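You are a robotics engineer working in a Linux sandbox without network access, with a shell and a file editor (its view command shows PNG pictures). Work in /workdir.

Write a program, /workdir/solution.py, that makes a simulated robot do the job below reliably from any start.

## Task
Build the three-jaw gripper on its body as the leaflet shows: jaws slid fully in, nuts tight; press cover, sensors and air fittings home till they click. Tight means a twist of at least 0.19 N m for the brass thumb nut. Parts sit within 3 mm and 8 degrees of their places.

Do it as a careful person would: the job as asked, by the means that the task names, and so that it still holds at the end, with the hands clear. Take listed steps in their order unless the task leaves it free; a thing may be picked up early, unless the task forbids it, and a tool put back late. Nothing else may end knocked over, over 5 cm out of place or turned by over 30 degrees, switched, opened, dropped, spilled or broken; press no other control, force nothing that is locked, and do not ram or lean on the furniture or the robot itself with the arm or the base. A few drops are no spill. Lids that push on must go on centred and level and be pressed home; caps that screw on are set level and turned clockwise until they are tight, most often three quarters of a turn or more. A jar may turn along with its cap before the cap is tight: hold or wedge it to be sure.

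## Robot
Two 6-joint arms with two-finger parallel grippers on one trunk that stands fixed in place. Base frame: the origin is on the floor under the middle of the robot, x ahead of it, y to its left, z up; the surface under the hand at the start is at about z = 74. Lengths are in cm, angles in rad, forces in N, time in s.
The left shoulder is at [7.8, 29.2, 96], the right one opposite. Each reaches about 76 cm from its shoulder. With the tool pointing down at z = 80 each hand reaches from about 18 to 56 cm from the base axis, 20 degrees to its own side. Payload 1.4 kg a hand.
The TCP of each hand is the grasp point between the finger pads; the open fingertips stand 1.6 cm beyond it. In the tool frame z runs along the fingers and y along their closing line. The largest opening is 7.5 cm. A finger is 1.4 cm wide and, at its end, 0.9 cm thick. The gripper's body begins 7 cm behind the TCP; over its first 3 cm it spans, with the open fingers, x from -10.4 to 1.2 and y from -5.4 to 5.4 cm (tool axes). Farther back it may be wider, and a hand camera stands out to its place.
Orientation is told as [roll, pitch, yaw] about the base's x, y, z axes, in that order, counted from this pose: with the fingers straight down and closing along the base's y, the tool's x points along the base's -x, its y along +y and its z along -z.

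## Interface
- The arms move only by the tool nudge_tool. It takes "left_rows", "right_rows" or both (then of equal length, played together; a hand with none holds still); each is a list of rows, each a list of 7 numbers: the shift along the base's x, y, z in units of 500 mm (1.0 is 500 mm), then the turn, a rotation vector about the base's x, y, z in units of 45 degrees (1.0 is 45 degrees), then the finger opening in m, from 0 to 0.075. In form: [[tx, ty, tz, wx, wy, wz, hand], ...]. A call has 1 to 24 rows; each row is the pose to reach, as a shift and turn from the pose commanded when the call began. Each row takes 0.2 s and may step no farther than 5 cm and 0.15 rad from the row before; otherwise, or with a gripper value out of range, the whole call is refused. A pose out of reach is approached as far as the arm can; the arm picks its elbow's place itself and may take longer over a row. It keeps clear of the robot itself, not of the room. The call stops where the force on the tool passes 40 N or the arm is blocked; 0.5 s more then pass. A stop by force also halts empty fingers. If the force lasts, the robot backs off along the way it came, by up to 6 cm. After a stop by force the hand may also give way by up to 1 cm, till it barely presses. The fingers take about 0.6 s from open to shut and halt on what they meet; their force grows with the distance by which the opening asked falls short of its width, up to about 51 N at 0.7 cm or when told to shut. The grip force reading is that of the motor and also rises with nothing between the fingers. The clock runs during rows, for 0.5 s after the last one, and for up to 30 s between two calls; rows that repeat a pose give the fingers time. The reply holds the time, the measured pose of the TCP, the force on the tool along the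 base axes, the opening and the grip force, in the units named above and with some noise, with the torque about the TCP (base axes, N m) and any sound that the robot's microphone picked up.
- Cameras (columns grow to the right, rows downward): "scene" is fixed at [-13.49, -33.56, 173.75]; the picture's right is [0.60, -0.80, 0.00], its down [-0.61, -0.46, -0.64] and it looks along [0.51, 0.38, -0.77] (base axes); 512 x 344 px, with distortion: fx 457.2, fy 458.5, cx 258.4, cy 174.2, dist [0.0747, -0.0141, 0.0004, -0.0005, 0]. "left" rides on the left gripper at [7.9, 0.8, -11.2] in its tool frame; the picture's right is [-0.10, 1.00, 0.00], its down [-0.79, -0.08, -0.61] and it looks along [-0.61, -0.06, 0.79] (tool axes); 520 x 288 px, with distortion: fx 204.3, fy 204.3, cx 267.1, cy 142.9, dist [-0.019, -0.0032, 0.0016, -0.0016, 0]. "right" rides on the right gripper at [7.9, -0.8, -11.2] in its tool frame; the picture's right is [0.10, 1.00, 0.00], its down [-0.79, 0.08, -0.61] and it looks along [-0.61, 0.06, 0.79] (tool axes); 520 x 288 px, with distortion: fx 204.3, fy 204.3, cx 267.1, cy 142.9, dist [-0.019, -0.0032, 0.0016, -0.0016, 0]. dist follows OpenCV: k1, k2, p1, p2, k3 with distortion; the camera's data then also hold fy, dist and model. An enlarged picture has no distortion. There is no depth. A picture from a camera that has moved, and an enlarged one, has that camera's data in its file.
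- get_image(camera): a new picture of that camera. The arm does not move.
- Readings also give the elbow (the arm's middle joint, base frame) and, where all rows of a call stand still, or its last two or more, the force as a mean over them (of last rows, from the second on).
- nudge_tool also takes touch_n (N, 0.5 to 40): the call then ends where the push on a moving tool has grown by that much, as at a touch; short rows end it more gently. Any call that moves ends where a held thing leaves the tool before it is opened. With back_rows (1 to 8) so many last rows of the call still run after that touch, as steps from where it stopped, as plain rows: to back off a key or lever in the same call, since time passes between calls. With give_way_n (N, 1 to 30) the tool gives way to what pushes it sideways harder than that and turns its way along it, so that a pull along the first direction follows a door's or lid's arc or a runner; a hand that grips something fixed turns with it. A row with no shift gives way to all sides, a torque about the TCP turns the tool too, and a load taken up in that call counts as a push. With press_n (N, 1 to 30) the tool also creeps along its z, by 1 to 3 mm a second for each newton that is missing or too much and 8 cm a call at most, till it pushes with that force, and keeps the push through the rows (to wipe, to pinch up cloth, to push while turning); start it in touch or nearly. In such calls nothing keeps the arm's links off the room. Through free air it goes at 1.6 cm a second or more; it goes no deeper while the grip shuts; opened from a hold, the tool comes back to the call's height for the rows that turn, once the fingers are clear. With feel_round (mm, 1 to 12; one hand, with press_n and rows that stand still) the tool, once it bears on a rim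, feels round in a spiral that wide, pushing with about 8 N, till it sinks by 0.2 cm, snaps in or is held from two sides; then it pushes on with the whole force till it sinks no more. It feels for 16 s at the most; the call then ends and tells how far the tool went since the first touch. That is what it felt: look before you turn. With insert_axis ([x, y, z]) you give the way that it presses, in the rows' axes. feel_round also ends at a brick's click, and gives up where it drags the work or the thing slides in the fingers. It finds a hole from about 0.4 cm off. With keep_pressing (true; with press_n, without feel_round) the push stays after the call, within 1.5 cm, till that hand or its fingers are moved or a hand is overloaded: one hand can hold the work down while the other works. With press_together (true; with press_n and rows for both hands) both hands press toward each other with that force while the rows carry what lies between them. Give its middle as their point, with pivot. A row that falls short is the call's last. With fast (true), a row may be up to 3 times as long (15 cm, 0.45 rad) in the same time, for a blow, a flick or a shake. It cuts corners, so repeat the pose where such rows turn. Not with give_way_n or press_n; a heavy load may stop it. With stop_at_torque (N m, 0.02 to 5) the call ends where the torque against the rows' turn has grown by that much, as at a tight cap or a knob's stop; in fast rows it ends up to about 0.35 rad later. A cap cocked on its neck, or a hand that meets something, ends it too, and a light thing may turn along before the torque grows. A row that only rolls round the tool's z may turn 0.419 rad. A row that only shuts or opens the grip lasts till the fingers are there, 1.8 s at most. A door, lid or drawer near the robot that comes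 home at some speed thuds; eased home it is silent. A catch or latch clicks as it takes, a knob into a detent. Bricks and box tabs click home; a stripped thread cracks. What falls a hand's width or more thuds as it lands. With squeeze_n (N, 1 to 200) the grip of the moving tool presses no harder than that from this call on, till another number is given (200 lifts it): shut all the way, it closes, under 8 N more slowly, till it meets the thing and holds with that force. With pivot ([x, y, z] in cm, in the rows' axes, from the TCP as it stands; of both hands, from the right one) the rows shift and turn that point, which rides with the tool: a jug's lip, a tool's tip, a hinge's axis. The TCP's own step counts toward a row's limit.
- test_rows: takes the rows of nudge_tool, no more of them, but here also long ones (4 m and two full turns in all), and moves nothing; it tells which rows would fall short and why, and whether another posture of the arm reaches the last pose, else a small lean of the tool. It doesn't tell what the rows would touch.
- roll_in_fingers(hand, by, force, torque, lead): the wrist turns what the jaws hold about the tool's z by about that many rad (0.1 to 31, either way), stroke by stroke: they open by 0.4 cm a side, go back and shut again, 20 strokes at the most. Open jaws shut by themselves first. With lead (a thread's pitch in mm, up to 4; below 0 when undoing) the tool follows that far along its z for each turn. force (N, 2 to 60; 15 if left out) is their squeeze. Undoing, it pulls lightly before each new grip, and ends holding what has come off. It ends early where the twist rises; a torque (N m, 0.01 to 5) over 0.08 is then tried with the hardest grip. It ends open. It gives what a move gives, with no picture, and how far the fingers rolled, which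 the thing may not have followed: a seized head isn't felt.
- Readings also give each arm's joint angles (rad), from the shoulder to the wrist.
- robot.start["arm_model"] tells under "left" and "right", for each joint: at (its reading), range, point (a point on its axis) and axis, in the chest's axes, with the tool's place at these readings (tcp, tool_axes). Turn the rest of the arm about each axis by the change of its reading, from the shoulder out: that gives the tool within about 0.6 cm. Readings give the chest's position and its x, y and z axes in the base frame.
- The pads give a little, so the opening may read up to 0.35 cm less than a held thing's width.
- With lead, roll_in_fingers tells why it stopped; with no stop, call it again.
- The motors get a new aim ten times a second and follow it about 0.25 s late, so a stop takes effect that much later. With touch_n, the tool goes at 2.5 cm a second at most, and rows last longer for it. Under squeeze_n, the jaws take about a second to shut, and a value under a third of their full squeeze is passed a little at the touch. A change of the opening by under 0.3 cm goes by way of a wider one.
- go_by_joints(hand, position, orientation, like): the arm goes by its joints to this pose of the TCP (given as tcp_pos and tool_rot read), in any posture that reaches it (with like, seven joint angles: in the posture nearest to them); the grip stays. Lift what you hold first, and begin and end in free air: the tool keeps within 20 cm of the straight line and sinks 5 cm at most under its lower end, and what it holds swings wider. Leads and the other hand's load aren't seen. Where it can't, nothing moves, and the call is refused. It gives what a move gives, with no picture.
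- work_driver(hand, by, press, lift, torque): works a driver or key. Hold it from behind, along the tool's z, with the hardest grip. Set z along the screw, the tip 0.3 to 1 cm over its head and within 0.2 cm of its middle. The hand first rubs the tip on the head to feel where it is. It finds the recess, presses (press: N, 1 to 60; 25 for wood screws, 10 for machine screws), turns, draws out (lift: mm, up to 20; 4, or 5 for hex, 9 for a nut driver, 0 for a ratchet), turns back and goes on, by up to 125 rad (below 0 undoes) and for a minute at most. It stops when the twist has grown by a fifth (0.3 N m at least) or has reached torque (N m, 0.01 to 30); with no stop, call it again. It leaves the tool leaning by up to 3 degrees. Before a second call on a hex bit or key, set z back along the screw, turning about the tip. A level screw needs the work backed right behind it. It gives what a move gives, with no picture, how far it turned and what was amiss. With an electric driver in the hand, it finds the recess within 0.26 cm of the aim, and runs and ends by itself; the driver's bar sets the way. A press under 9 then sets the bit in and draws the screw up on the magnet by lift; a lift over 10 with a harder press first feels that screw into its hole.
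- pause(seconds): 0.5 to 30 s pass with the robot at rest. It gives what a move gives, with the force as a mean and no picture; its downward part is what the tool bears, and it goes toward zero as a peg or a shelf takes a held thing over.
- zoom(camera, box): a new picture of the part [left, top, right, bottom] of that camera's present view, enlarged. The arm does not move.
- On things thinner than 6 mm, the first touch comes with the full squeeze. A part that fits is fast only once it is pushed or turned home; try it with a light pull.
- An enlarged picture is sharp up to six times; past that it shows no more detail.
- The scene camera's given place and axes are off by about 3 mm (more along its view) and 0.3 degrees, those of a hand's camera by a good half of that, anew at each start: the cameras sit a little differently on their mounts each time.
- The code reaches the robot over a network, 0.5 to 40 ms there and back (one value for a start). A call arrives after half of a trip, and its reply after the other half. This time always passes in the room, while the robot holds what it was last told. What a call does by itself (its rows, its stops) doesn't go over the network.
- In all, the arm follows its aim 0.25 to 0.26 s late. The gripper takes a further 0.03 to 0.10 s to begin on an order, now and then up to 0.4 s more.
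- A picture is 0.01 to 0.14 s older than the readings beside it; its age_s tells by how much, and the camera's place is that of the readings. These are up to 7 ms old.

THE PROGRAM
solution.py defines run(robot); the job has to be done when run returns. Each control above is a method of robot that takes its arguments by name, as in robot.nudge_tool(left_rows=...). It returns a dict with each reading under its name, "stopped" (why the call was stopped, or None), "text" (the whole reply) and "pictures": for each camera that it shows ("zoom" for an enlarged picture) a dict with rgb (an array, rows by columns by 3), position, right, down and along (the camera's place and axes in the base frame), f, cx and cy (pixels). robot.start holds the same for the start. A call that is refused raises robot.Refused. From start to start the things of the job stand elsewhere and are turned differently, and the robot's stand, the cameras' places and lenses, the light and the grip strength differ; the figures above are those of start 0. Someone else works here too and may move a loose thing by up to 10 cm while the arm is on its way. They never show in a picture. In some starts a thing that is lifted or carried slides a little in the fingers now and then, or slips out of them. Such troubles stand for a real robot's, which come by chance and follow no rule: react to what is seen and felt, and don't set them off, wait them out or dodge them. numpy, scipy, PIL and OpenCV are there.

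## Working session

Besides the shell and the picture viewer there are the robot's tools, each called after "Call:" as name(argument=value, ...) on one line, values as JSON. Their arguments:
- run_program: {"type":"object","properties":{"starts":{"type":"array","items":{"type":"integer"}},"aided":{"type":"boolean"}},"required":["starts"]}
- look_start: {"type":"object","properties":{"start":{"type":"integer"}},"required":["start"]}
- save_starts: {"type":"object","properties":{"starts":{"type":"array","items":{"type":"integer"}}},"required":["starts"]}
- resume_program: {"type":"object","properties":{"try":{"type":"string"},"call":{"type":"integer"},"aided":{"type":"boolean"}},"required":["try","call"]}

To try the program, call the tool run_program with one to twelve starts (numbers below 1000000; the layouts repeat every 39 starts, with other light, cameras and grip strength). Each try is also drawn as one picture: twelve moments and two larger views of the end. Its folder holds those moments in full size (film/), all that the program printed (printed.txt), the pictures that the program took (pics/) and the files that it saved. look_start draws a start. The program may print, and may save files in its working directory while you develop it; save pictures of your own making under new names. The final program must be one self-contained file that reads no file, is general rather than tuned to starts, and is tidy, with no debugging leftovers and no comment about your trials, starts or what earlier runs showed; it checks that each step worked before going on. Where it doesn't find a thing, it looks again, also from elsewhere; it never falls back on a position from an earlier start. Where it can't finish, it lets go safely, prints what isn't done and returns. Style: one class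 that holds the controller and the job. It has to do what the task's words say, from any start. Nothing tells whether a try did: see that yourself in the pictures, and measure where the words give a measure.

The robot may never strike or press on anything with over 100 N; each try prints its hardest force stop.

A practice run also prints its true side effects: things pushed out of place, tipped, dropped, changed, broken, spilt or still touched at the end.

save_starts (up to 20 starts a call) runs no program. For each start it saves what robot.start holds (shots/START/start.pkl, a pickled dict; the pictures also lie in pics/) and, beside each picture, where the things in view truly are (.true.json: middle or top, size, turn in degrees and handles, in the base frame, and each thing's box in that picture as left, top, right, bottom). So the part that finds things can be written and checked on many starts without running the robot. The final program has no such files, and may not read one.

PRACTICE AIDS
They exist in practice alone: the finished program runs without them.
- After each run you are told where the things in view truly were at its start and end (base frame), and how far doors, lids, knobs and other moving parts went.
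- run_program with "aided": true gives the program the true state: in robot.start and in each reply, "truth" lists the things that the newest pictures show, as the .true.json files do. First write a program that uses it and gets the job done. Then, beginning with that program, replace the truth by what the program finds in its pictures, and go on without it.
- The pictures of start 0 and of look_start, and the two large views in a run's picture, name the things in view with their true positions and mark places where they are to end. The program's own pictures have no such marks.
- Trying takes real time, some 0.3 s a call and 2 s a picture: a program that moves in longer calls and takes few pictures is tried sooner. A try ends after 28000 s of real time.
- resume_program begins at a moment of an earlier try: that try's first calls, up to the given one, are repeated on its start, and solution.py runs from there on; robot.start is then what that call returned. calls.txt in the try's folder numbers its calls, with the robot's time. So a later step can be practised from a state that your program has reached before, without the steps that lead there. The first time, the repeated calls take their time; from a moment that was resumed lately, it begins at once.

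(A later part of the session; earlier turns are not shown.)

```bash
cd /workdir && cat src/e_robot.py
```

```text
# -------------------------------------------------------------------------------------------------- the job

STIFFNESS = np.array([80.0, 80.0, 80.0, 10.0, 10.0, 10.0])  # of the joints, in N m per rad
FRICTION = np.array([0.005, 0.014, 0.007, 0.006, 0.006, 0.006])  # how far each joint trails its aim
DITHER = np.array([-0.009, 0.024, -0.016, -0.013, 0.012, -0.012])  # a shake that just breaks the joints loose
FADE = -1.4 * (1 - np.arange(11) / 10) * (-1) ** np.arange(11)
TRAVEL_HEIGHT = 91.0
MOUTH, FACE = 4.0, 3.5  # how far out of its seat a jaw stands with its nose before the slot, and at it
NOSE = (-2.5, 0.0, 0.0)
NUT_GRIP = np.array([0.0, 0.0, 0.8])
TIGHT = 0.19  # N m


class Trouble(Exception):
    """A step did not work out."""


def leaning(yaw, pitch):
    """The tool turned about the vertical, with its fingers leaning away from the camera's side by pitch."""
    return about(2, yaw) @ about(1, -np.asarray(pitch)) @ DOWN


def tool_at(point, turned, point_in_tool):
    return pose(point - apply(turned, point_in_tool)) @ turned


def rise(T):
    return [lift(height) @ T for height in (0, 2.5, 6)]


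def raised(arm, X, height):
    """The pose lifted, and drawn in so that the arm is not stretched straight, where its force reading runs wild."""
    poses = pose(height * UP + np.arange(0, 12, 0.5)[:, None] * unit((arm.base - X[:3, 3]) * (1, 1, 0))) @ X
    return poses[np.argmax(backward(arm, poses)[0][:, 2] > 0.5)]


def between(A, B, shares):
    shares = np.asarray(shares)[:, None]
    turned = pose(turn=shares * twist(B @ inv(A))[3:]) @ A
    turned[:, :3, 3] = A[:3, 3] + shares * (B[:3, 3] - A[:3, 3])
    return turned


class Assembly:
    def __init__(self, robot):
        self.robot = robot
        self.faults = (Trouble, robot.Refused, ValueError, cv2.error)
        self.arms = [Rec(**vars(linkage(hand, USUAL_OFFSETS)), nominal=linkage(hand), hand=hand, load=np.zeros(6),
                         opening=7.5, held=None, sights=[], shunned=[], parked=False, free=True, mounted=False)
                     for hand in HANDS]
        self.clicked = False
        self.note(robot.start)
        self.cameras = {name: make_view(picture) for name, picture in robot.start["pictures"].items()}
        for arm in self.arms:
            arm.command, arm.aim = arm.read, arm.q
            arm.mount = inv(arm.read) @ self.cameras[arm.hand].T
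        self.body = self.leaflet = None
        self.body_hint = (45, 0, 0), (10, 10, 0.1)
        self.leaflet_votes = np.zeros(LEAFLET_POSES.shape[:2])
        self.table, self.field = {}, None
        self.loose, self.built = [], []

    # ---- moving

    def note(self, reply):
        self.reply = reply
        self.clicked = self.clicked or any(word in str(reply.get("heard")) for word in ("snap", "click"))
        for arm in self.arms:
            turn = Rotation.from_euler("xyz", reply[arm.hand + "_tool_rot"]).as_rotvec()
            arm.read = pose(reply[arm.hand + "_tcp_pos"], turn) @ DOWN
            arm.q = true_angles(arm, backward(arm.nominal, arm.read)[0])
            arm.tool = forward(arm, arm.q)
            arm.width = reply[arm.hand + "_width"]
            arm.force = np.array(reply[arm.hand + "_ft_force"])
            arm.torque = np.array(reply[arm.hand + "_ft_torque"])

    def rows(self, arm, poses):
        rows = np.c_[(poses[:, :3, 3] - arm.command[:3, 3]) / 50, twist(poses @ inv(arm.command))[:, 3:] / (np.pi / 4),
                     [arm.opening / 100] * len(poses)]
        return {arm.hand + "_rows": rows.tolist()}

    def reaches(self, arm, X):
        """Whether the robot would let the tool go straight to this pose and a little below."""
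        poses = forward(arm.nominal, read_angles(arm, self.straight(arm, lift(-0.7) @ X)))
        return "robot's body" not in self.robot.test_rows(**self.rows(arm, poses))["text"]

    def play(self, arm, joints, **options):
        """Sends joint aims as rows, with rows put in where a step is too long."""
        poses = [arm.command]
        for X in forward(arm.nominal, read_angles(arm, np.asarray(joints))):
            step = twist(inv(poses[-1]) @ X)
            count = int(max(norm(step[:3]) / 4.9, norm(step[3:]) / 0.147)) + 1
            poses += list(between(poses[-1], X, np.arange(1, count + 1) / count))
        arm.parked = arm.free = False
        for first in range(1, len(poses), 24):
            part = np.array(poses[first:first + 24])
            self.moved(arm, part[-1], self.robot.nudge_tool(**self.rows(arm, part), **options))

    def moved(self, arm, command, reply):
        """Notes the reply to a move. One that fell short leaves the arm commanded to where it is."""
        self.note(reply)
        arm.command = command
        if reply["stopped"] or "out of reach" in reply["text"] and norm(command[:3, 3] - arm.read[:3, 3]) > 0.7:
            self.log("SHORT", reply["text"].split("out of reach")[-1][:120])
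            arm.command, arm.aim, arm.load = arm.read, arm.q, np.zeros(6)
        if reply["stopped"]:
            raise Trouble(f"the {arm.hand} arm was stopped: {reply['stopped']}")

    def paced(self, arm, path, speed):
        """Joint aims along a path, a row apart at this speed, and each ahead by its joint's friction."""
        poses = forward(arm, path)
        steps = twist(inv(poses[:-1]) @ poses[1:])
        rows = np.r_[0, np.cumsum(np.maximum(norm(steps[:, :3], axis=1) / (0.2 * speed),
                                             norm(steps[:, 3:], axis=1) / 0.125) + 1e-9)]
        marks = np.linspace(0, rows[-1], int(rows[-1]) + 2)
        joints = np.array([np.interp(marks, rows, column) for column in path.T]).T
        lead = np.zeros(6)
        for k, change in enumerate(np.diff(joints, axis=0), 1):
            lead = np.clip(lead + 6 * change, -FRICTION, FRICTION)
            joints[k] += lead
        return joints[1:]

    def straight(self, arm, *poses):
        """The joint path along straight lines from the present aim through the poses."""
        poses = [forward(arm, arm.aim), *poses]
        return np.vstack([attainable(arm, between(A, B, np.linspace(0, 1, 12))) for A, B in zip(poses, poses[1:])])

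    def move(self, arm, *poses, speed=10.0, force=(0, 0, 0), torque=(0, 0, 0), shake=0.0, **options):
        """Follows straight lines through the poses. The joints are aimed beyond them by as much as it takes for
        the held part, or the fingertips, to press with this force; a shake at the end breaks their friction."""
        path = self.straight(arm, *poses)
        rows, arm.aim = self.paced(arm, path, speed), path[-1]
        point = arm.held.T[:3, 3] if arm.held else TIP
        load = jacobian(arm, arm.aim, point).T @ np.r_[np.array(force) / 100, torque] / STIFFNESS
        ramp = int(np.abs((load - arm.load) * STIFFNESS).max() / 1.5) + 1
        rows = np.vstack([rows, *[rows[-1]] * (ramp - len(rows))])
        rows += arm.load + np.minimum(np.arange(1, len(rows) + 1) / ramp, 1)[:, None] * (load - arm.load)
        if shake:
            rows = np.vstack([rows[:-1], arm.aim + load + shake * FADE[:, None] * DITHER])
        arm.load = load
        self.play(arm, rows, **options)

    def settle(self, arm, X, shake=1.0):
        """Comes to rest at a pose in free air. What is left of the miss goes into the later aims."""
        self.move(arm, X, speed=8, shake=shake)
        if norm(arm.tool[:3, 3] - X[:3, 3]) < 1.2:
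            arm.command = between(arm.command, arm.read, [0.5])[0]

    def reach(self, arm, X):
        """Settles with the fingers round a part, again if they come to rest too far off."""
        for shake in (0.7, 0.7, 0.85):
            self.settle(arm, X, shake)
            miss = norm(apply(arm.tool, PAD) - apply(X, PAD))
            self.log("reach", apply(arm.tool, PAD) - apply(X, PAD))
            if miss < 0.22:
                break
        if miss > 0.7:
            raise Trouble(f"the {arm.hand} hand does not get to its place")

    def grip(self, arm, opening, rows=1, **options):
        arm.opening = float(np.clip(opening, 0, 7.5))
        aim = true_angles(arm, backward(arm.nominal, arm.command)[0])
        self.play(arm, [aim] * rows, **options)

    def clearance(self, arm, poses, width, things, near=3.0):
        """How far the hand at each pose, with what the arm holds, stays from the things and the table."""
        width = round(float(width), 1)
        points = hand_points(width)
        if arm and arm.held:
            points = np.vstack([points, apply(arm.held.T, arm.held.kind.shape.points[::7])])
        over_table, points = np.where(points[:, 2] > 0.7, 0.6, -0.1), apply(poses, points)
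        tops = [apply(T, UP * shape.points[:, 2].max()) for shape, T in things if shape.radius < 5]
        poked = distance(apply(inv(poses), np.reshape(tops, (-1, 3))), [(hand_shape(width), np.eye(4))], near + 0.3)
        return np.min([distance(points, things, near), poked - 0.3, (points[..., 2] - TABLE + over_table).min(1)], 0)

    def travel(self, arm, X):
        """Rises, crosses over at a safe height and comes down to the pose."""
        for other in self.arms:
            if other is not arm and not other.parked and X is not arm.home:
                self.park(other)
        here = forward(arm, arm.aim)
        things, best = self.things(), None
        for height in (TRAVEL_HEIGHT - 4, TRAVEL_HEIGHT, TRAVEL_HEIGHT + 4):
            A, B = [raised(arm, P, max(0.0, height - P[2, 3])) for P in (here, X)]
            qa, qb = attainable(arm, A), attainable(arm, B)
            middle = attainable(arm, pose(arm.base * (1, 1, 0) + (0, 0, 98))
                                @ about(2, (qa[0] + qb[0]) / 2) @ pose((36, 0, 0)) @ leaning(0, 0.3))
            for stops in ([qa, qb], [qa, middle, qb], [qa, np.r_[qa[0], middle[1:]], np.r_[qb[0], middle[1:]], qb]):
                over = np.vstack([np.linspace(a, b, 14) for a, b in zip(stops, stops[1:])])
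                room = self.clearance(arm, forward(arm, over), arm.opening, things).min()
                merit = min(room, 2.0) - 0.1 * len(stops) - 0.01 * height
                if best is None or merit > best[0]:
                    best = merit, room, A, B, over
                if room > 2:
                    break
            if best[1] > 2:
                break
        _, room, A, B, over = best
        down = attainable(arm, between(B, X, np.linspace(0, 1, 12)))
        rows = self.paced(arm, np.vstack([self.straight(arm, A), over, down]), 16 if arm.held else 21)
        arm.aim = down[-1]
        arm.load = np.zeros(6)
        self.play(arm, rows)
        self.restate(arm)
        if norm(arm.tool[:3, 3] - X[:3, 3]) > 3:
            arm.shunned.append(X)
            raise Trouble(f"the {arm.hand} arm does not get through")

    def visit(self, arm, X):
        """Travels to a viewpoint. Tells whether that worked."""
        try:
            self.travel(arm, X)
        except self.faults as trouble:
            self.recover(trouble)
            return False
        return True

    def restate(self, arm):
        """Gives the commanded pose in full, since rows tell only changes and their small errors add up."""
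        place, turn = arm.command[:3, 3], Rotation.from_matrix((arm.command @ DOWN)[:3, :3]).as_euler("xyz")
        with suppress(self.robot.Refused):
            self.moved(arm, arm.command, self.robot.go_by_joints(
                hand=arm.hand, position=place.tolist(), orientation=turn.tolist(),
                like=list(self.reply[arm.hand + "_joint angles"])))

    def park(self, arm):
        self.travel(arm, arm.home)
        arm.parked = True

    # ---- looking

    def things(self, but=None):
        """Everything that is known to stand on the table, and the robot's own stand."""
        fixed = [(BODY, self.body), (RACK, self.body), (LEAFLET, self.leaflet), (STAND, np.eye(4))]
        return ([(shape, T) for shape, T in fixed if T is not None]
                + [(part.kind.shape, part.T) for part in self.built + self.loose if part is not but])

    def look(self, arm=None, points=None, margin=1.0):
        """A picture of a hand's camera, or of the scene's, enlarged to these points and a margin round them."""
        name = arm.hand if arm else "scene"
        whole = self.cameras[name]
        whole.T = arm.tool @ arm.mount if arm else whole.T
        if points is None:
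            picture = self.robot.get_image(camera=name)["pictures"][name]
        else:
            uv = pixels(whole, points)
            margin *= whole.K[0, 0] / max(apply(inv(whole.T), points)[:, 2].mean(), 5)
            half = np.clip(((np.ptp(uv, axis=0) + 2 * margin) / whole.size).max(), 1 / 6, 0.9) * whole.size / 2
            middle = np.clip((uv.min(0) + uv.max(0)) / 2, half, whole.size - half)
            corners = np.round(np.r_[middle - half, middle + half]).astype(int).tolist()
            picture = self.robot.zoom(camera=name, box=corners)["pictures"]["zoom"]
        view = make_view(picture)
        view.T, view.name = whole.T, name
        if arm:
            view.covers = [(fingers(round(max(arm.width, 0.01), 2)), arm.tool)]
            view.covers += [(arm.held.kind.shape, arm.tool @ arm.held.T)] if arm.held else []
        return view

    def viewpoints(self, arm, point, away, pitches=(0.0, 0.2, 0.4)):
        """Free poses from which the hand's camera sees the point over its fingertips, with their joint angles."""
        azimuth = np.arctan2(*(point - arm.base)[1::-1])
        turned = leaning(azimuth + np.linspace(-0.9, 0.9, 7)[:, None], np.array(pitches)[None]).reshape(-1, 4, 4)
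        poses = tool_at(point, turned, arm.mount[:3, 3] + away * np.array([-0.34, 0, 0.94]))
        joints, room = backward(arm, poses)
        good = (room > 0.15) & (self.clearance(None, poses, 7.5, self.things(), 4.0) > 3)
        return poses[good], joints[good]

    def find_body(self, view, near=None):
        """The body's pose as this view has it, or None. Without a near pose the table's middle is searched."""
        guesses = [near] if near is not None else sweep(
            view, BODY, np.arange(30, 62, 0.4), np.arange(-22, 22, 0.4), np.radians([-20, -10, 0, 10, 20]), keep=3)
        guesses = [pose((s - 1) * (T[:3, 3] - view.T[:3, 3])) @ T @ about(2, a)
                   for T in guesses for s in (0.95, 1, 1.05) for a in (-0.08, 0, 0.08)]
        sigma = (1, 1, 1, 0.05, 0.05, 0.08) if view.covers else (1, 1, 0.3, 0.005, 0.005, 0.08)
        fits = [track(view, BODY, T, sigma, self.things()[4:], (10, 7, 5, 3, 2, 2), 5)
                for T in slide(view, BODY, guesses, 80, shrink=3)]
        T, support = max(fits, key=lambda fit: fit[1], default=(None, 0))
        self.show(view, "body", [(BODY, T)], support)
        return T if support > 0.55 else None

    def calibrate_mount(self, arm):
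        """Corrects the camera's place on the hand by the outline of the fingers."""
        shape, ray = fingers(7.5, False), unit(-CAMERA)
        view = self.look(arm, apply(arm.tool, shape.points[shape.points[:, 2] > -2]), 0.5)
        view.covers = [(mesh([box(-9, 3, -9, 9, -7, -4.2)]), arm.tool)]
        guesses = slide(view, shape, arm.tool @ pose(np.linspace(-0.5, 0.5, 5)[:, None] * ray), 24, keep=5)
        T, support = max((track(view, shape, T, [0.17] * 3 + [0.003] * 3, (), (6, 4, 3, 2, 2), 3, arm.tool, False)
                          for T in [arm.tool, *guesses]), key=lambda fit: fit[1])
        self.show(view, "fingers", [(shape, T)], support)
        if support > 0.75:
            arm.mount, arm.mounted = inv(T) @ view.T, True

    def calibrate_joints(self):
        """Fits the joint offsets of both arms, and the body's place, to all sights of the body."""
        middle = lift(4.0)

        def misses(x):
            body = pose((x[0], x[1], TABLE), x[2] * UP) @ middle
            out = [np.ravel((x[3:].reshape(2, 6) - USUAL_OFFSETS) / OFFSET_SPREAD),
                   (x[:3] - self.body_hint[0]) / self.body_hint[1]]
            for arm, offsets in zip(self.arms, x[3:].reshape(2, 6)):
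                if arm.sights:
                    joints, seen = map(np.array, zip(*arm.sights))
                    links = linkage(arm.hand, offsets)
                    miss = twist(inv(body) @ forward(links, true_angles(links, joints)) @ arm.mount @ seen @ middle)
                    out.append(np.ravel(miss / (0.1, 0.1, 0.1, 0.006, 0.006, 0.006)))
            return np.concatenate(out)

        first = np.r_[self.body[:2, 3], twist(self.body)[5], self.arms[0].offsets, self.arms[1].offsets]
        fit = least_squares(misses, first, loss="soft_l1", f_scale=2.0, x_scale="jac")
        self.body = pose((*fit.x[:2], TABLE), fit.x[2] * UP)
        for arm, offsets in zip(self.arms, fit.x[3:].reshape(2, 6)):
            arm.aim, arm.base, arm.offsets = arm.aim + offsets - arm.offsets, linkage(arm.hand, offsets).base, offsets
        self.note(self.reply)
        self.log("calibration", fit.x, np.sqrt(np.mean(fit.fun[15:] ** 2)))

    def calibrate(self, arm):
        """Looks at the body from five postures that differ as much as may be."""
        used = []
        for away in (33, 28, 24, 28, 24, 30, 26, 30):
            middle = apply(self.body, (-1.5, 0, 3))
            poses, joints = self.viewpoints(arm, middle, away, (-0.2, 0.0, 0.2, 0.45, 0.6))
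            if not len(poses):
                continue
            unlike = norm(joints[:, None] - used, axis=2).min(1) if used else -np.abs(joints[:, 5]) - joints[:, 1]
            used.append(joints[unlike.argmax()])
            if not self.visit(arm, poses[unlike.argmax()]):
                continue
            if arm.sights:
                T = self.find_body(self.look(arm, apply(self.body, BODY.points[:16]), 0.3), self.body)
            else:
                T = self.find_body(self.look(arm))
            if T is not None:
                arm.sights.append((read_angles(arm, arm.q), inv(arm.tool @ arm.mount) @ T))
                if not arm.mounted and len(used) > 1:
                    self.calibrate_mount(arm)
                self.calibrate_joints()
                if len(arm.sights) in (1, 5):
                    self.find_leaflet(self.look(arm))
            if len(arm.sights) == 5:
                return
        if len(arm.sights) < 3:
            raise Trouble(f"the {arm.hand} camera does not find the gripper's body")

    def find_leaflet(self, view):
        """Lets one more view vote on the leaflet's pose: there is to be paper inside its rim and table outside."""
        paper = (self.colours(view)["grey"] - 0.5) * (paint(view, view.covers + self.things()[:2]) == 0)
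        for k, poses in enumerate(LEAFLET_POSES):
            uv = pixels(view, apply(poses, LEAFLET_RIM))
            i, j = np.moveaxis(np.clip(uv + 0.5, 0, view.size - 1).astype(int), -1, 0)
            within, without = np.split(paper[j, i] * inside(view, uv), 2, 1)
            self.leaflet_votes[k] += (within - without).sum(1)
        self.leaflet = LEAFLET_POSES.reshape(-1, 4, 4)[self.leaflet_votes.argmax()]
        self.show(view, "leaflet", [(LEAFLET, self.leaflet)], twist(self.leaflet))

    def floor(self, place):
        """The height of what a loose part stands on at this place."""
        x, y, _ = apply(inv(self.body), place)
        return TABLE + PLATE * (-9.76 < x < 6.55 and abs(y) < 7.12)

    def prepare(self):
        """Finds the body and the leaflet, and calibrates both arms."""
        for arm, side in zip(self.arms, (1, -1)):
            arm.home = pose(arm.base + (0, 0, 2)) @ about(2, side * 0.9) @ pose((33, 0, 0)) @ leaning(0, 0.2)
            self.park(arm)
        self.body = pose((45, 0, TABLE))
        scene = self.look()
        seen = self.find_body(scene)
        if seen is not None:
            seen = self.find_body(self.look(None, apply(seen, BODY.points[:16])), seen)
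        if seen is not None:
            self.body = pose((*seen[:2, 3], TABLE), twist(seen)[5] * UP)
            self.body_hint = twist(seen)[[0, 1, 5]], (0.5, 0.5, 0.006)
        self.find_leaflet(scene)
        for arm in self.arms:
            self.calibrate(arm)
```

```bash
cd /workdir && cat src/g_skills.py
```

```text
    # ---- seeing the work

    def stack(self, slot):
        return [part for part in self.built if slot is not None and part.goal.slot == slot]

    def find_stack(self, view, B, stack):
        """The pose of a jaw with what is on it, which may have slid out of its slot a little."""
        foot, shift = stack[0].goal.seat, B @ inv(self.body)
        shape = mesh([s for p in stack for s in placed(p.kind.shape.solids, inv(foot) @ p.goal.seat)])
        others = [(BODY, B)] + [(p.kind.shape, shift @ p.T) for p in self.loose + self.built if p not in stack]
        last = (inv(self.body @ foot) @ stack[0].T)[0, 3]
        T, support = B @ foot, 0.0
        for out in sorted(np.arange(0, 3.3, 0.25), key=lambda x: abs(x - last)):
            fit = track(view, shape, B @ foot @ pose((out, 0, 0)), (0.3, 0.06, 0.04, 0.005, 0.005, 0.015), others,
                        (6, 4, 3, 2), 3)
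            T, support = max((T, support), fit, key=lambda f: f[1])
            if support > 0.7 and abs(out - last) > 0.25:
                break
        self.show(view, "stack", [(shape, T)], support, twist(inv(B @ foot) @ T))
        if support < 0.25:
            raise Trouble("a jaw is not seen well")
        for part in stack:
            part.T = inv(shift) @ T @ inv(foot) @ part.goal.seat
        return T

    def sight(self, arm, goal):
        """Looks at a goal. Returns the view, and the body's and the seat's pose as this view has them."""
        marks = [apply(goal.seat, (0, 0, 0)), apply(goal.seat, (0, 0, goal.entry))]
        marks += [BODY_TOP * UP] * (goal.slot is not None)
        view = self.look(arm, apply(self.body, np.array(marks)), 3.5)
        stack = self.stack(goal.slot)
        firm = [part for part in self.built if part.goal.done and part not in stack]
        work = mesh(BODY.solids + [s for p in firm for s in placed(p.kind.shape.solids, inv(self.body) @ p.T)])
        others = [(p.kind.shape, p.T) for p in self.loose + self.built if p not in firm]
        fits = [track(view, work, T, (0.3, 0.3, 0.3, 0.01, 0.01, 0.01), others, (8, 5, 3, 2, 2), prior=self.body)
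                for T in [self.body] + slide(view, work, [self.body], 40, others)]
        B, support = max(fits, key=lambda fit: fit[1] - 0.1 * norm(fit[0][:3, 3] - self.body[:3, 3]))
        self.show(view, "body", [(work, B)], support, twist(inv(self.body) @ B))
        if support < 0.38:
            raise Trouble("the body is not seen well")
        below = [part for part in stack if part.goal is not goal]
        if not below:
            return view, B, B @ goal.seat
        return view, B, self.find_stack(view, B, below) @ inv(below[0].goal.seat) @ goal.seat

    def locate(self, arm, part):
        """Finds a part that has been put in. Returns its pose as the view has it, and its twist from its seat."""
        goal, shape = part.goal, part.kind.shape
        view, B, seat = self.sight(arm, goal)
        others = [(other, B @ inv(self.body) @ T) for other, T in self.things(part)]
        shifts = [(x, 0, 0) for x in np.arange(0, 4.1, 0.4)] if part.kind is JAW else [
            (0, 0, z) for z in np.arange(0, goal.entry + 0.1, 0.35)]
        fits = [track(view, shape, T, (0.15, 0.15, 0.2, 0.04, 0.04, 0.08), others, (8, 5, 3, 2, 2), 3)
                for T in seat @ pose(shifts)]
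        if part.kind is RING and max(support for _, support in fits) < 0.55:
            fits += [track(view, shape, seat @ lift(2.0) @ about(2, yaw) @ about(1, tilt) @ pose(-shape.middle),
                           (0.2, 0.2, 0.3, 0.15, 0.15, 0.08), others, (10, 8, 5, 3, 2, 2), 3)
                     for yaw, tilt in product(np.arange(24) * np.pi / 12, (0.6, 0.9, 1.1, 1.3, 1.5))]
        T, support = max(fits, key=lambda fit: fit[1] - 0.03 * norm(fit[0][:3, 3] - seat[:3, 3]))
        miss = twist(inv(seat) @ T) * (1, 1, 1, 1, 1, not part.kind.axial)
        self.show(view, "done", [(shape, T)], part.kind.name, support, miss)
        if support < 0.35:
            return None, None
        part.T = self.body @ inv(B) @ T
        return T, miss

    def view_of(self, goal, turn):
        """Brings a camera to see a goal; each turn gives another view. Returns the arm."""
        middle = apply(self.body @ goal.seat, (0, 0, 1.0))
        choices = [(abs(q[5] - 0.7 * (-1) ** turn * (turn > 0)) + 0.05 * norm(middle - arm.base), arm, X)
                   for arm in self.arms for away in (18, 21, 24)
                   for X, q in zip(*self.viewpoints(arm, middle, away, (0.2, 0.35, 0.5)))]
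        if not choices:
            raise Trouble(f"no view of the {goal.kind.name}")
        _, arm, X = min(choices, key=lambda choice: choice[0])
        self.travel(arm, X)
        return arm

    # ---- putting parts in

    def line_up(self, arm, goal, over):
        """Measures the held part and its seat, and comes to rest with the part at this pose from the seat."""
        self.measure_held(arm)
        seat = self.sight(arm, goal)[2]
        self.carry(arm, seat @ over, speed=6, shake=1.0)
        self.measure_held(arm)
        return self.sight(arm, goal)[2]

    def view_error(self, arm, seat, sunk):
        """A camera errs mostly along its view. Tells where to aim across the seat, if the held part seems to have
        sunk this far into what it stands on, and which way the view runs."""
        ray = seat[:3, :3].T @ arm.tool[:3, :3] @ unit(PAD - CAMERA)
        return 0.6 * np.clip(sunk + 0.08, -0.45, 0.3) * ray[:2] / min(ray[2], -0.5), unit(ray[:2])

    def dips(self, arm, goal):
        """Dips the held part at its hole or stud again and again, each time allowing for the last miss.

        Whenever it may have entered, this yields the seat and the pose that the part was aimed at."""
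        for steps in ([(0, 0), (0, 0), (0.15, 0), (-0.15, 0)], [(0, 0), (0, 0.13), (0, -0.13), (0.28, 0)],
                      [(0, 0), (0.14, 0.14), (0.14, -0.14), (-0.28, 0)]):
            seat, shift, sunk = self.line_up(arm, goal, lift(goal.entry + 0.8)), np.zeros(3), -0.08
            for along, across in steps:
                middle, (x, y) = self.view_error(arm, seat, sunk)
                mouth = seat @ pose((*(middle + (along * x - across * y, along * y + across * x)), goal.entry))
                for _ in range(3):
                    self.carry(arm, mouth @ pose(shift + 0.7 * UP), mouth @ pose(shift - 0.7 * UP), speed=1.5)
                    *miss, sunk = self.off(arm, mouth)
                    self.log("dip", (along, across), np.r_[middle, miss, sunk])
                    if sunk < (-0.12 if goal.kind is NUT else -0.34) or norm(miss) < 0.09:
                        yield seat, mouth @ pose(shift - 0.7 * UP)
                    if norm(miss) < 0.09:
                        break
                    shift[:2] -= 0.6 * np.clip(miss, -0.4, 0.4)
            self.carry(arm, seat @ lift(goal.entry + 2.0), speed=4)
        raise Trouble(f"the {goal.kind.name} does not go in")

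    def enter_hole(self, arm, goal, push, depth):
        """Finds the hole or stud, so that the held part sinks this deep under this push. Returns the seat."""
        for seat, aim in self.dips(arm, goal):
            self.carry(arm, aim @ lift(min(0.35 - depth, -0.15)), speed=1.5, force=-push * UP)
            self.log("probe", self.off(arm, seat @ lift(goal.entry)))
            if self.off(arm, seat)[2] < goal.entry - depth:
                return seat

    def lower_in(self, arm, goal):
        """Lowers the held part into the bore or onto a stud, and lets it go."""
        seat = self.enter_hole(arm, goal, *((0.0, 0.36) if goal.kind is RING else (1.0, 0.7)))
        force = seat[:3, :3] @ (-0.5 * (goal.slot is not None), 0, -1.5)
        for k in range(9):
            height = self.off(arm, seat)[2]
            if height < goal.release + 0.05:
                break
            lower = seat @ lift(max(height - 1.5, goal.release - 0.1))
            self.carry(arm, lower, speed=2, force=force, shake=0.5 * (k > 3))
            self.log("lower", self.off(arm, seat))
        if self.off(arm, seat)[2] > goal.release + 0.6:
            raise Trouble(f"the {goal.kind.name} sticks on its way down")
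        self.relax(arm)
        self.let_go(arm)

    def press_in(self, arm, goal):
        """Presses the held part in, harder and harder, till it clicks."""
        self.clicked = False
        seat = self.enter_hole(arm, goal, *((1.0, 0.55) if goal.kind is COVER else (6.0, 0.68)))
        for push in (4, 7, 10, 14, 18, 22, 25)[goal.kind is not COVER:]:
            if self.clicked:
                break
            self.carry(arm, seat @ lift(max(self.off(arm, seat)[2] - 0.3, 0)), speed=2, force=-push * UP)
            self.log("press", push, self.off(arm, seat))
        if not self.clicked:
            raise Trouble(f"the {goal.kind.name} does not click")
        goal.clicked = True
        self.relax(arm)
        self.let_go(arm)

    def push_jaw(self, arm, seat):
        """Slides the held jaw on till it is home. The push is aimed at its foot, so that it doesn't tilt and jam.
        Returns how far out it then seems."""
        inward = -seat[:3, 0]
        for k in range(8):
            out = self.off(arm, seat)[0]
            last = out < 0.9
            self.carry(arm, seat @ pose((max(out - 1.5, 0), 0, 0)), speed=1.5, force=inward * (3 if last else 2),
                       shake=0.6 * (last or k > 3))
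            self.log("push", self.off(arm, seat), twist(inv(seat) @ arm.tool @ arm.held.T)[3:])
            if last and self.off(arm, seat)[0] < 0.1:
                break
        for push in (1.5, 0.5):
            self.move(arm, arm.tool, force=push * inward)
        return self.off(arm, seat)[0]

    def shove(self, arm, seat, force, face, shake=0.6, roll=0.0):
        """Pushes the held jaw from where it is. Tells whether its nose has passed the body's face."""
        ahead = seat @ pose(self.off(arm, seat) - (0.1, 0, 0), (roll, 0, 0))
        self.carry(arm, ahead, speed=1.5, force=seat[:3, :3] @ force, shake=shake)
        self.log("shove", force, self.off(arm, seat, NOSE), twist(inv(seat) @ arm.tool @ arm.held.T)[3:])
        return self.off(arm, seat, NOSE)[0] < face - 0.45

    def find_slot(self, arm, seat, asides):
        """Feels with the held jaw's nose for the body's face, down it for the ledge, and along that for the slot.
        Tells whether the nose is in."""
        self.carry(arm, seat @ pose((MOUTH, 0, 0.45)), seat @ pose((FACE - 0.6, 0, 0.45)), speed=1.5)
        face = max(self.off(arm, seat, NOSE)[0], FACE - 0.4)
        self.carry(arm, seat @ pose((face - 0.3, 0, -0.5)), speed=1.5, force=seat[:3, :3] @ (-0.5, 0, -1.5))
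        _, _, ledge = self.off(arm, seat, NOSE)
        middle, shift, tried = self.view_error(arm, seat, ledge)[0][1], 0.0, []
        self.log("land", face, self.off(arm, seat, NOSE), middle)
        if not -0.75 < ledge < 0.6:
            return False
        for aside in middle + np.array(asides):
            if any(abs(aside - y) < 0.1 for y in tried):
                continue
            for _ in range(3):
                out, y, _ = self.off(arm, seat, NOSE)
                if abs(y - aside) < 0.09 or out < face - 0.3:
                    break
                spot = seat @ pose((face + 0.3, aside + shift, ledge))
                self.carry(arm, spot @ lift(0.6), spot @ pose((-0.3, 0, 0.3)), spot @ pose((-0.6, 0, -0.4)), speed=1.5)
                shift -= 0.6 * np.clip(self.off(arm, seat, NOSE)[1] - aside, -0.4, 0.4)
                self.log("hop", aside, self.off(arm, seat, NOSE))
            if self.shove(arm, seat, (-4, 0, -2.5), face):
                return True
            out, y, _ = self.off(arm, seat, NOSE)
            if out < face - 0.3:
                return any(self.shove(arm, seat, (-5, 0, -2), face, 0.8, roll) for roll in (0.03, -0.03, 0.06, -0.06))
            tried.append(y)
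        return any(self.shove(arm, seat, (-3, side, -3), face, 0.8) for side in (2, -2, 3, -3, 4.5, -4.5))

    def slide_in(self, arm, goal):
        """Sets the held jaw's nose in its slot and slides the jaw home."""
        for asides in ((0, 0.22, -0.22), (0, 0.2, -0.2, 0.42, -0.42), (0.1, -0.1, 0.32, -0.32, 0.55, -0.55)):
            seat = self.line_up(arm, goal, pose((MOUTH + 0.2, 0, 0.7)))
            if self.find_slot(arm, seat, asides):
                self.measure_held(arm)
                if self.off(arm, seat, NOSE)[0] < FACE - 0.3 and self.push_jaw(arm, seat) < 1.5:
                    self.let_go(arm, 1.0)
                    return
            self.back_out(arm, goal)
        raise Trouble("the jaw does not enter its slot")

    def start_nut(self, arm, goal):
        """Sets the held nut level on its stud, starts it on the thread and lets it go."""
        for seat, _ in self.dips(arm, goal):
            self.measure_held(arm)
            seat = self.sight(arm, goal)[2]
            miss = self.off(arm, seat)
            self.log("perch", miss)
            across = seat[:3, :2] @ miss[:2] @ arm.tool[:3, 1]
            if abs(across) < 0.14 and norm(miss[:2]) < min(0.2, goal.entry + 0.03 - miss[2]):
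                poses = pose(seat[:3, 3]) @ about(2, -np.arange(0, 1.3, 0.2)) @ pose(-seat[:3, 3]) @ arm.tool
                free = np.cumprod(backward(arm, poses)[1] > 0.03).astype(bool)
                self.move(arm, arm.tool, *poses[free], force=seat[:3, :3] @ (-0.5, 0, -2))
                self.relax(arm)
                self.let_go(arm, 1.2, 3.0)
                return

    def back_out(self, arm, goal):
        """Takes the held part out of its slot or hole, or off its stud."""
        seat = self.body @ goal.seat
        self.relax(arm)
        out, _, height = self.off(arm, seat)
        if goal.kind is JAW and height < 1 and out < MOUTH + 0.5:
            self.move(arm, pose((MOUTH + 0.6 - out) * seat[:3, 0]) @ arm.tool, speed=2, force=1.5 * seat[:3, 0])
        self.move(arm, lift(max(goal.entry + 2.5 - height, 0.5)) @ arm.tool, speed=3)

    # ---- finishing what has been put in

    def regrip(self, part):
        """Grips a part that is on the body. Returns the arm."""
        grips = self.grips(part.kind)
        cost, poses = self.options(part.kind, grips, rise(part.T), 1.2, part)
        a, g = np.unravel_index((cost + grips.dislike).argmin(), cost.shape)
        if not np.isfinite(cost[a, g]):
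            raise Trouble(f"the {part.kind.name} cannot be gripped again")
        plan = Rec(arm=self.arms[a], part=part, take=poses[a, g], width=grips.widths[g])
        plan.arm.opening = plan.width + 1.2
        self.travel(plan.arm, lift(5) @ plan.take)
        self.close_on(plan)
        return plan.arm

    def slide_home(self, slot):
        """Grips the topmost part on a jaw and pushes the jaw fully in."""
        stack = self.stack(slot)
        arm = self.regrip(stack[-1])
        width, arm.held = arm.held.width, None
        view, B, seat = self.sight(arm, stack[0].goal)
        arm.held = Rec(kind=JAW, T=inv(arm.tool) @ self.find_stack(view, B, stack), width=width)
        try:
            self.push_jaw(arm, seat)
        finally:
            self.let_go(arm, 1.2)
        return arm

    def stroke(self, arm, nut):
        """The longest free clockwise sweep of the tool round a nut, as turns of the tool a tenth of a rad apart."""
        best, things = [], self.things(nut)
        for pitch in (0.15, 0.0, 0.3, -0.15, 0.45, 0.6, 0.75, -0.3):
            turns = leaning(-np.arange(0, 4 * np.pi, 0.1), pitch)
            poses = tool_at(apply(nut.T, NUT_GRIP) + np.array([[[0, 0, 3]], [[0, 0, 0]]]), turns, PAD)
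            free = (backward(arm, poses)[1].min(0) > 0.13) & (self.clearance(None, poses[1], 3.7, things) > 0.5)
            for first, last in np.flatnonzero(np.diff(np.r_[0, free, 0])).reshape(-1, 2):
                best = turns[first:last] if last - first > len(best) + 3 else best
        return best

    def turn_nut(self, arm, poses, inward, pace, idle):
        """One stroke with the nut gripped, in pieces that get short once the twist grows. Idle collects the
        readings of the free turning. Returns how many of the poses were used, and whether the nut is tight."""
        done, twists = 0, [0.0] * 8
        while done < len(poses) - 1:
            piece = poses[done + 1:done + 1 + pace]
            done += len(piece)
            self.move(arm, *piece, force=0.7 * inward - UP)
            reading = (arm.torque + np.cross(arm.tool[:3, 3] - apply(arm.tool, PAD), arm.force) / 100)[2]
            twists.append(reading - np.median(idle))
            self.log("twist", done, reading, twists[-1]) if twists[-1] > 0.09 else None
            if min(twists[-2:]) > 2 * TIGHT or min(twists[-3:]) > 1.45 * TIGHT or np.median(twists[-8:]) > 1.3 * TIGHT:
                return done, True
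            if twists[-1] > 0.1:
                pace = 1
            else:
                idle.append(reading)
                pace = max(pace, 3)
        return done, False

    def tighten(self, nut):
        """Turns a nut down stroke by stroke till it is tight on its sleeve. Returns the arm."""
        arm, turns = max(((arm, self.stroke(arm, nut)) for arm in self.arms),
                         key=lambda choice: len(choice[1]) * (1.0 if choice[0].parked else 1.3))
        self.log("stroke", arm.hand, len(turns), len(turns) and np.degrees(np.arcsin(-turns[0][2, 0])))
        if len(turns) < 5:
            raise Trouble("there is no room to turn a nut")
        inward, idle = -(self.body @ nut.goal.seat)[:3, 0], [0.1] * 3
        arm.opening = 3.7
        self.travel(arm, tool_at(apply(nut.T, NUT_GRIP) + 3 * UP, turns[0], PAD))
        for _ in range(600 // len(turns)):
            T, miss = self.locate(arm, nut)
            if T is None or norm(miss[:2]) > 0.4:
                raise Trouble("the nut is not seen on its stud")
            poses = tool_at(apply(T, NUT_GRIP), turns, PAD)
            self.reach(arm, poses[0])
            self.pinch(arm, NUT.holds[0][1], NUT)
            done, tight = self.turn_nut(arm, poses, inward, 13 if miss[2] > 0.3 else 3, idle)
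            if tight and miss[2] < 0.4:
                for push in (2.5, 1.5, 0.5):
                    self.move(arm, arm.tool, force=push * inward)
                self.let_go(arm, 1.3, 3.0)
                nut.tight = True
                return arm
            if tight:
                self.move(arm, *poses[done::-1])
                done = 0
            self.relax(arm)
            self.grip(arm, 3.7, 2)
            self.move(arm, *poses[done::-1])
        raise Trouble("a nut does not get tight")

    def finish(self, part, arm=None):
        """Checks a part that has been put in and does one thing that it still needs. Returns the arm that did it,
        or None if nothing is left to do."""
        goal = part.goal
        for turn in range(3):
            arm = self.view_of(goal, turn) if turn or arm is None else arm
            T, miss = self.locate(arm, part)
            if T is not None or goal.clicked:
                break
        else:
            self.built.remove(part)
            raise Trouble(f"the {part.kind.name} is not in its place")
        if part.kind is NUT and not part.tight and norm(miss[:2]) < 0.4:
            return self.tighten(part)
        if goal.clicked or part.kind is JAW or part.tight or (
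                goal.skill != self.press_in and norm(miss[:3]) < 0.3 and norm(miss[3:]) < 0.13):
            out = (inv(self.body @ goal.seat) @ self.stack(goal.slot)[0].T)[0, 3] if goal.slot is not None else 0.0
            if out > (0.18 if part.kind in (JAW, NUT) else 0.6):
                return self.slide_home(goal.slot)
            part.T = self.body @ goal.seat @ pose((max(out, 0), 0, 0))
            return None
        if part.kind is RING and abs(part.T[2, 2]) < 0.95:
            downhill = unit(part.T[:3, 2] * (1, 1, 0)) * np.sign(part.T[2, 2])
            start = apply(self.body, (BODY_TOP - 0.3) * UP) + 1.25 * downhill
            return self.drag(part, start, -2.6 * downhill - 0.5 * UP)
        arm = self.regrip(part)
        self.built.remove(part)
        self.put_in(arm, goal, True)
        return arm
```

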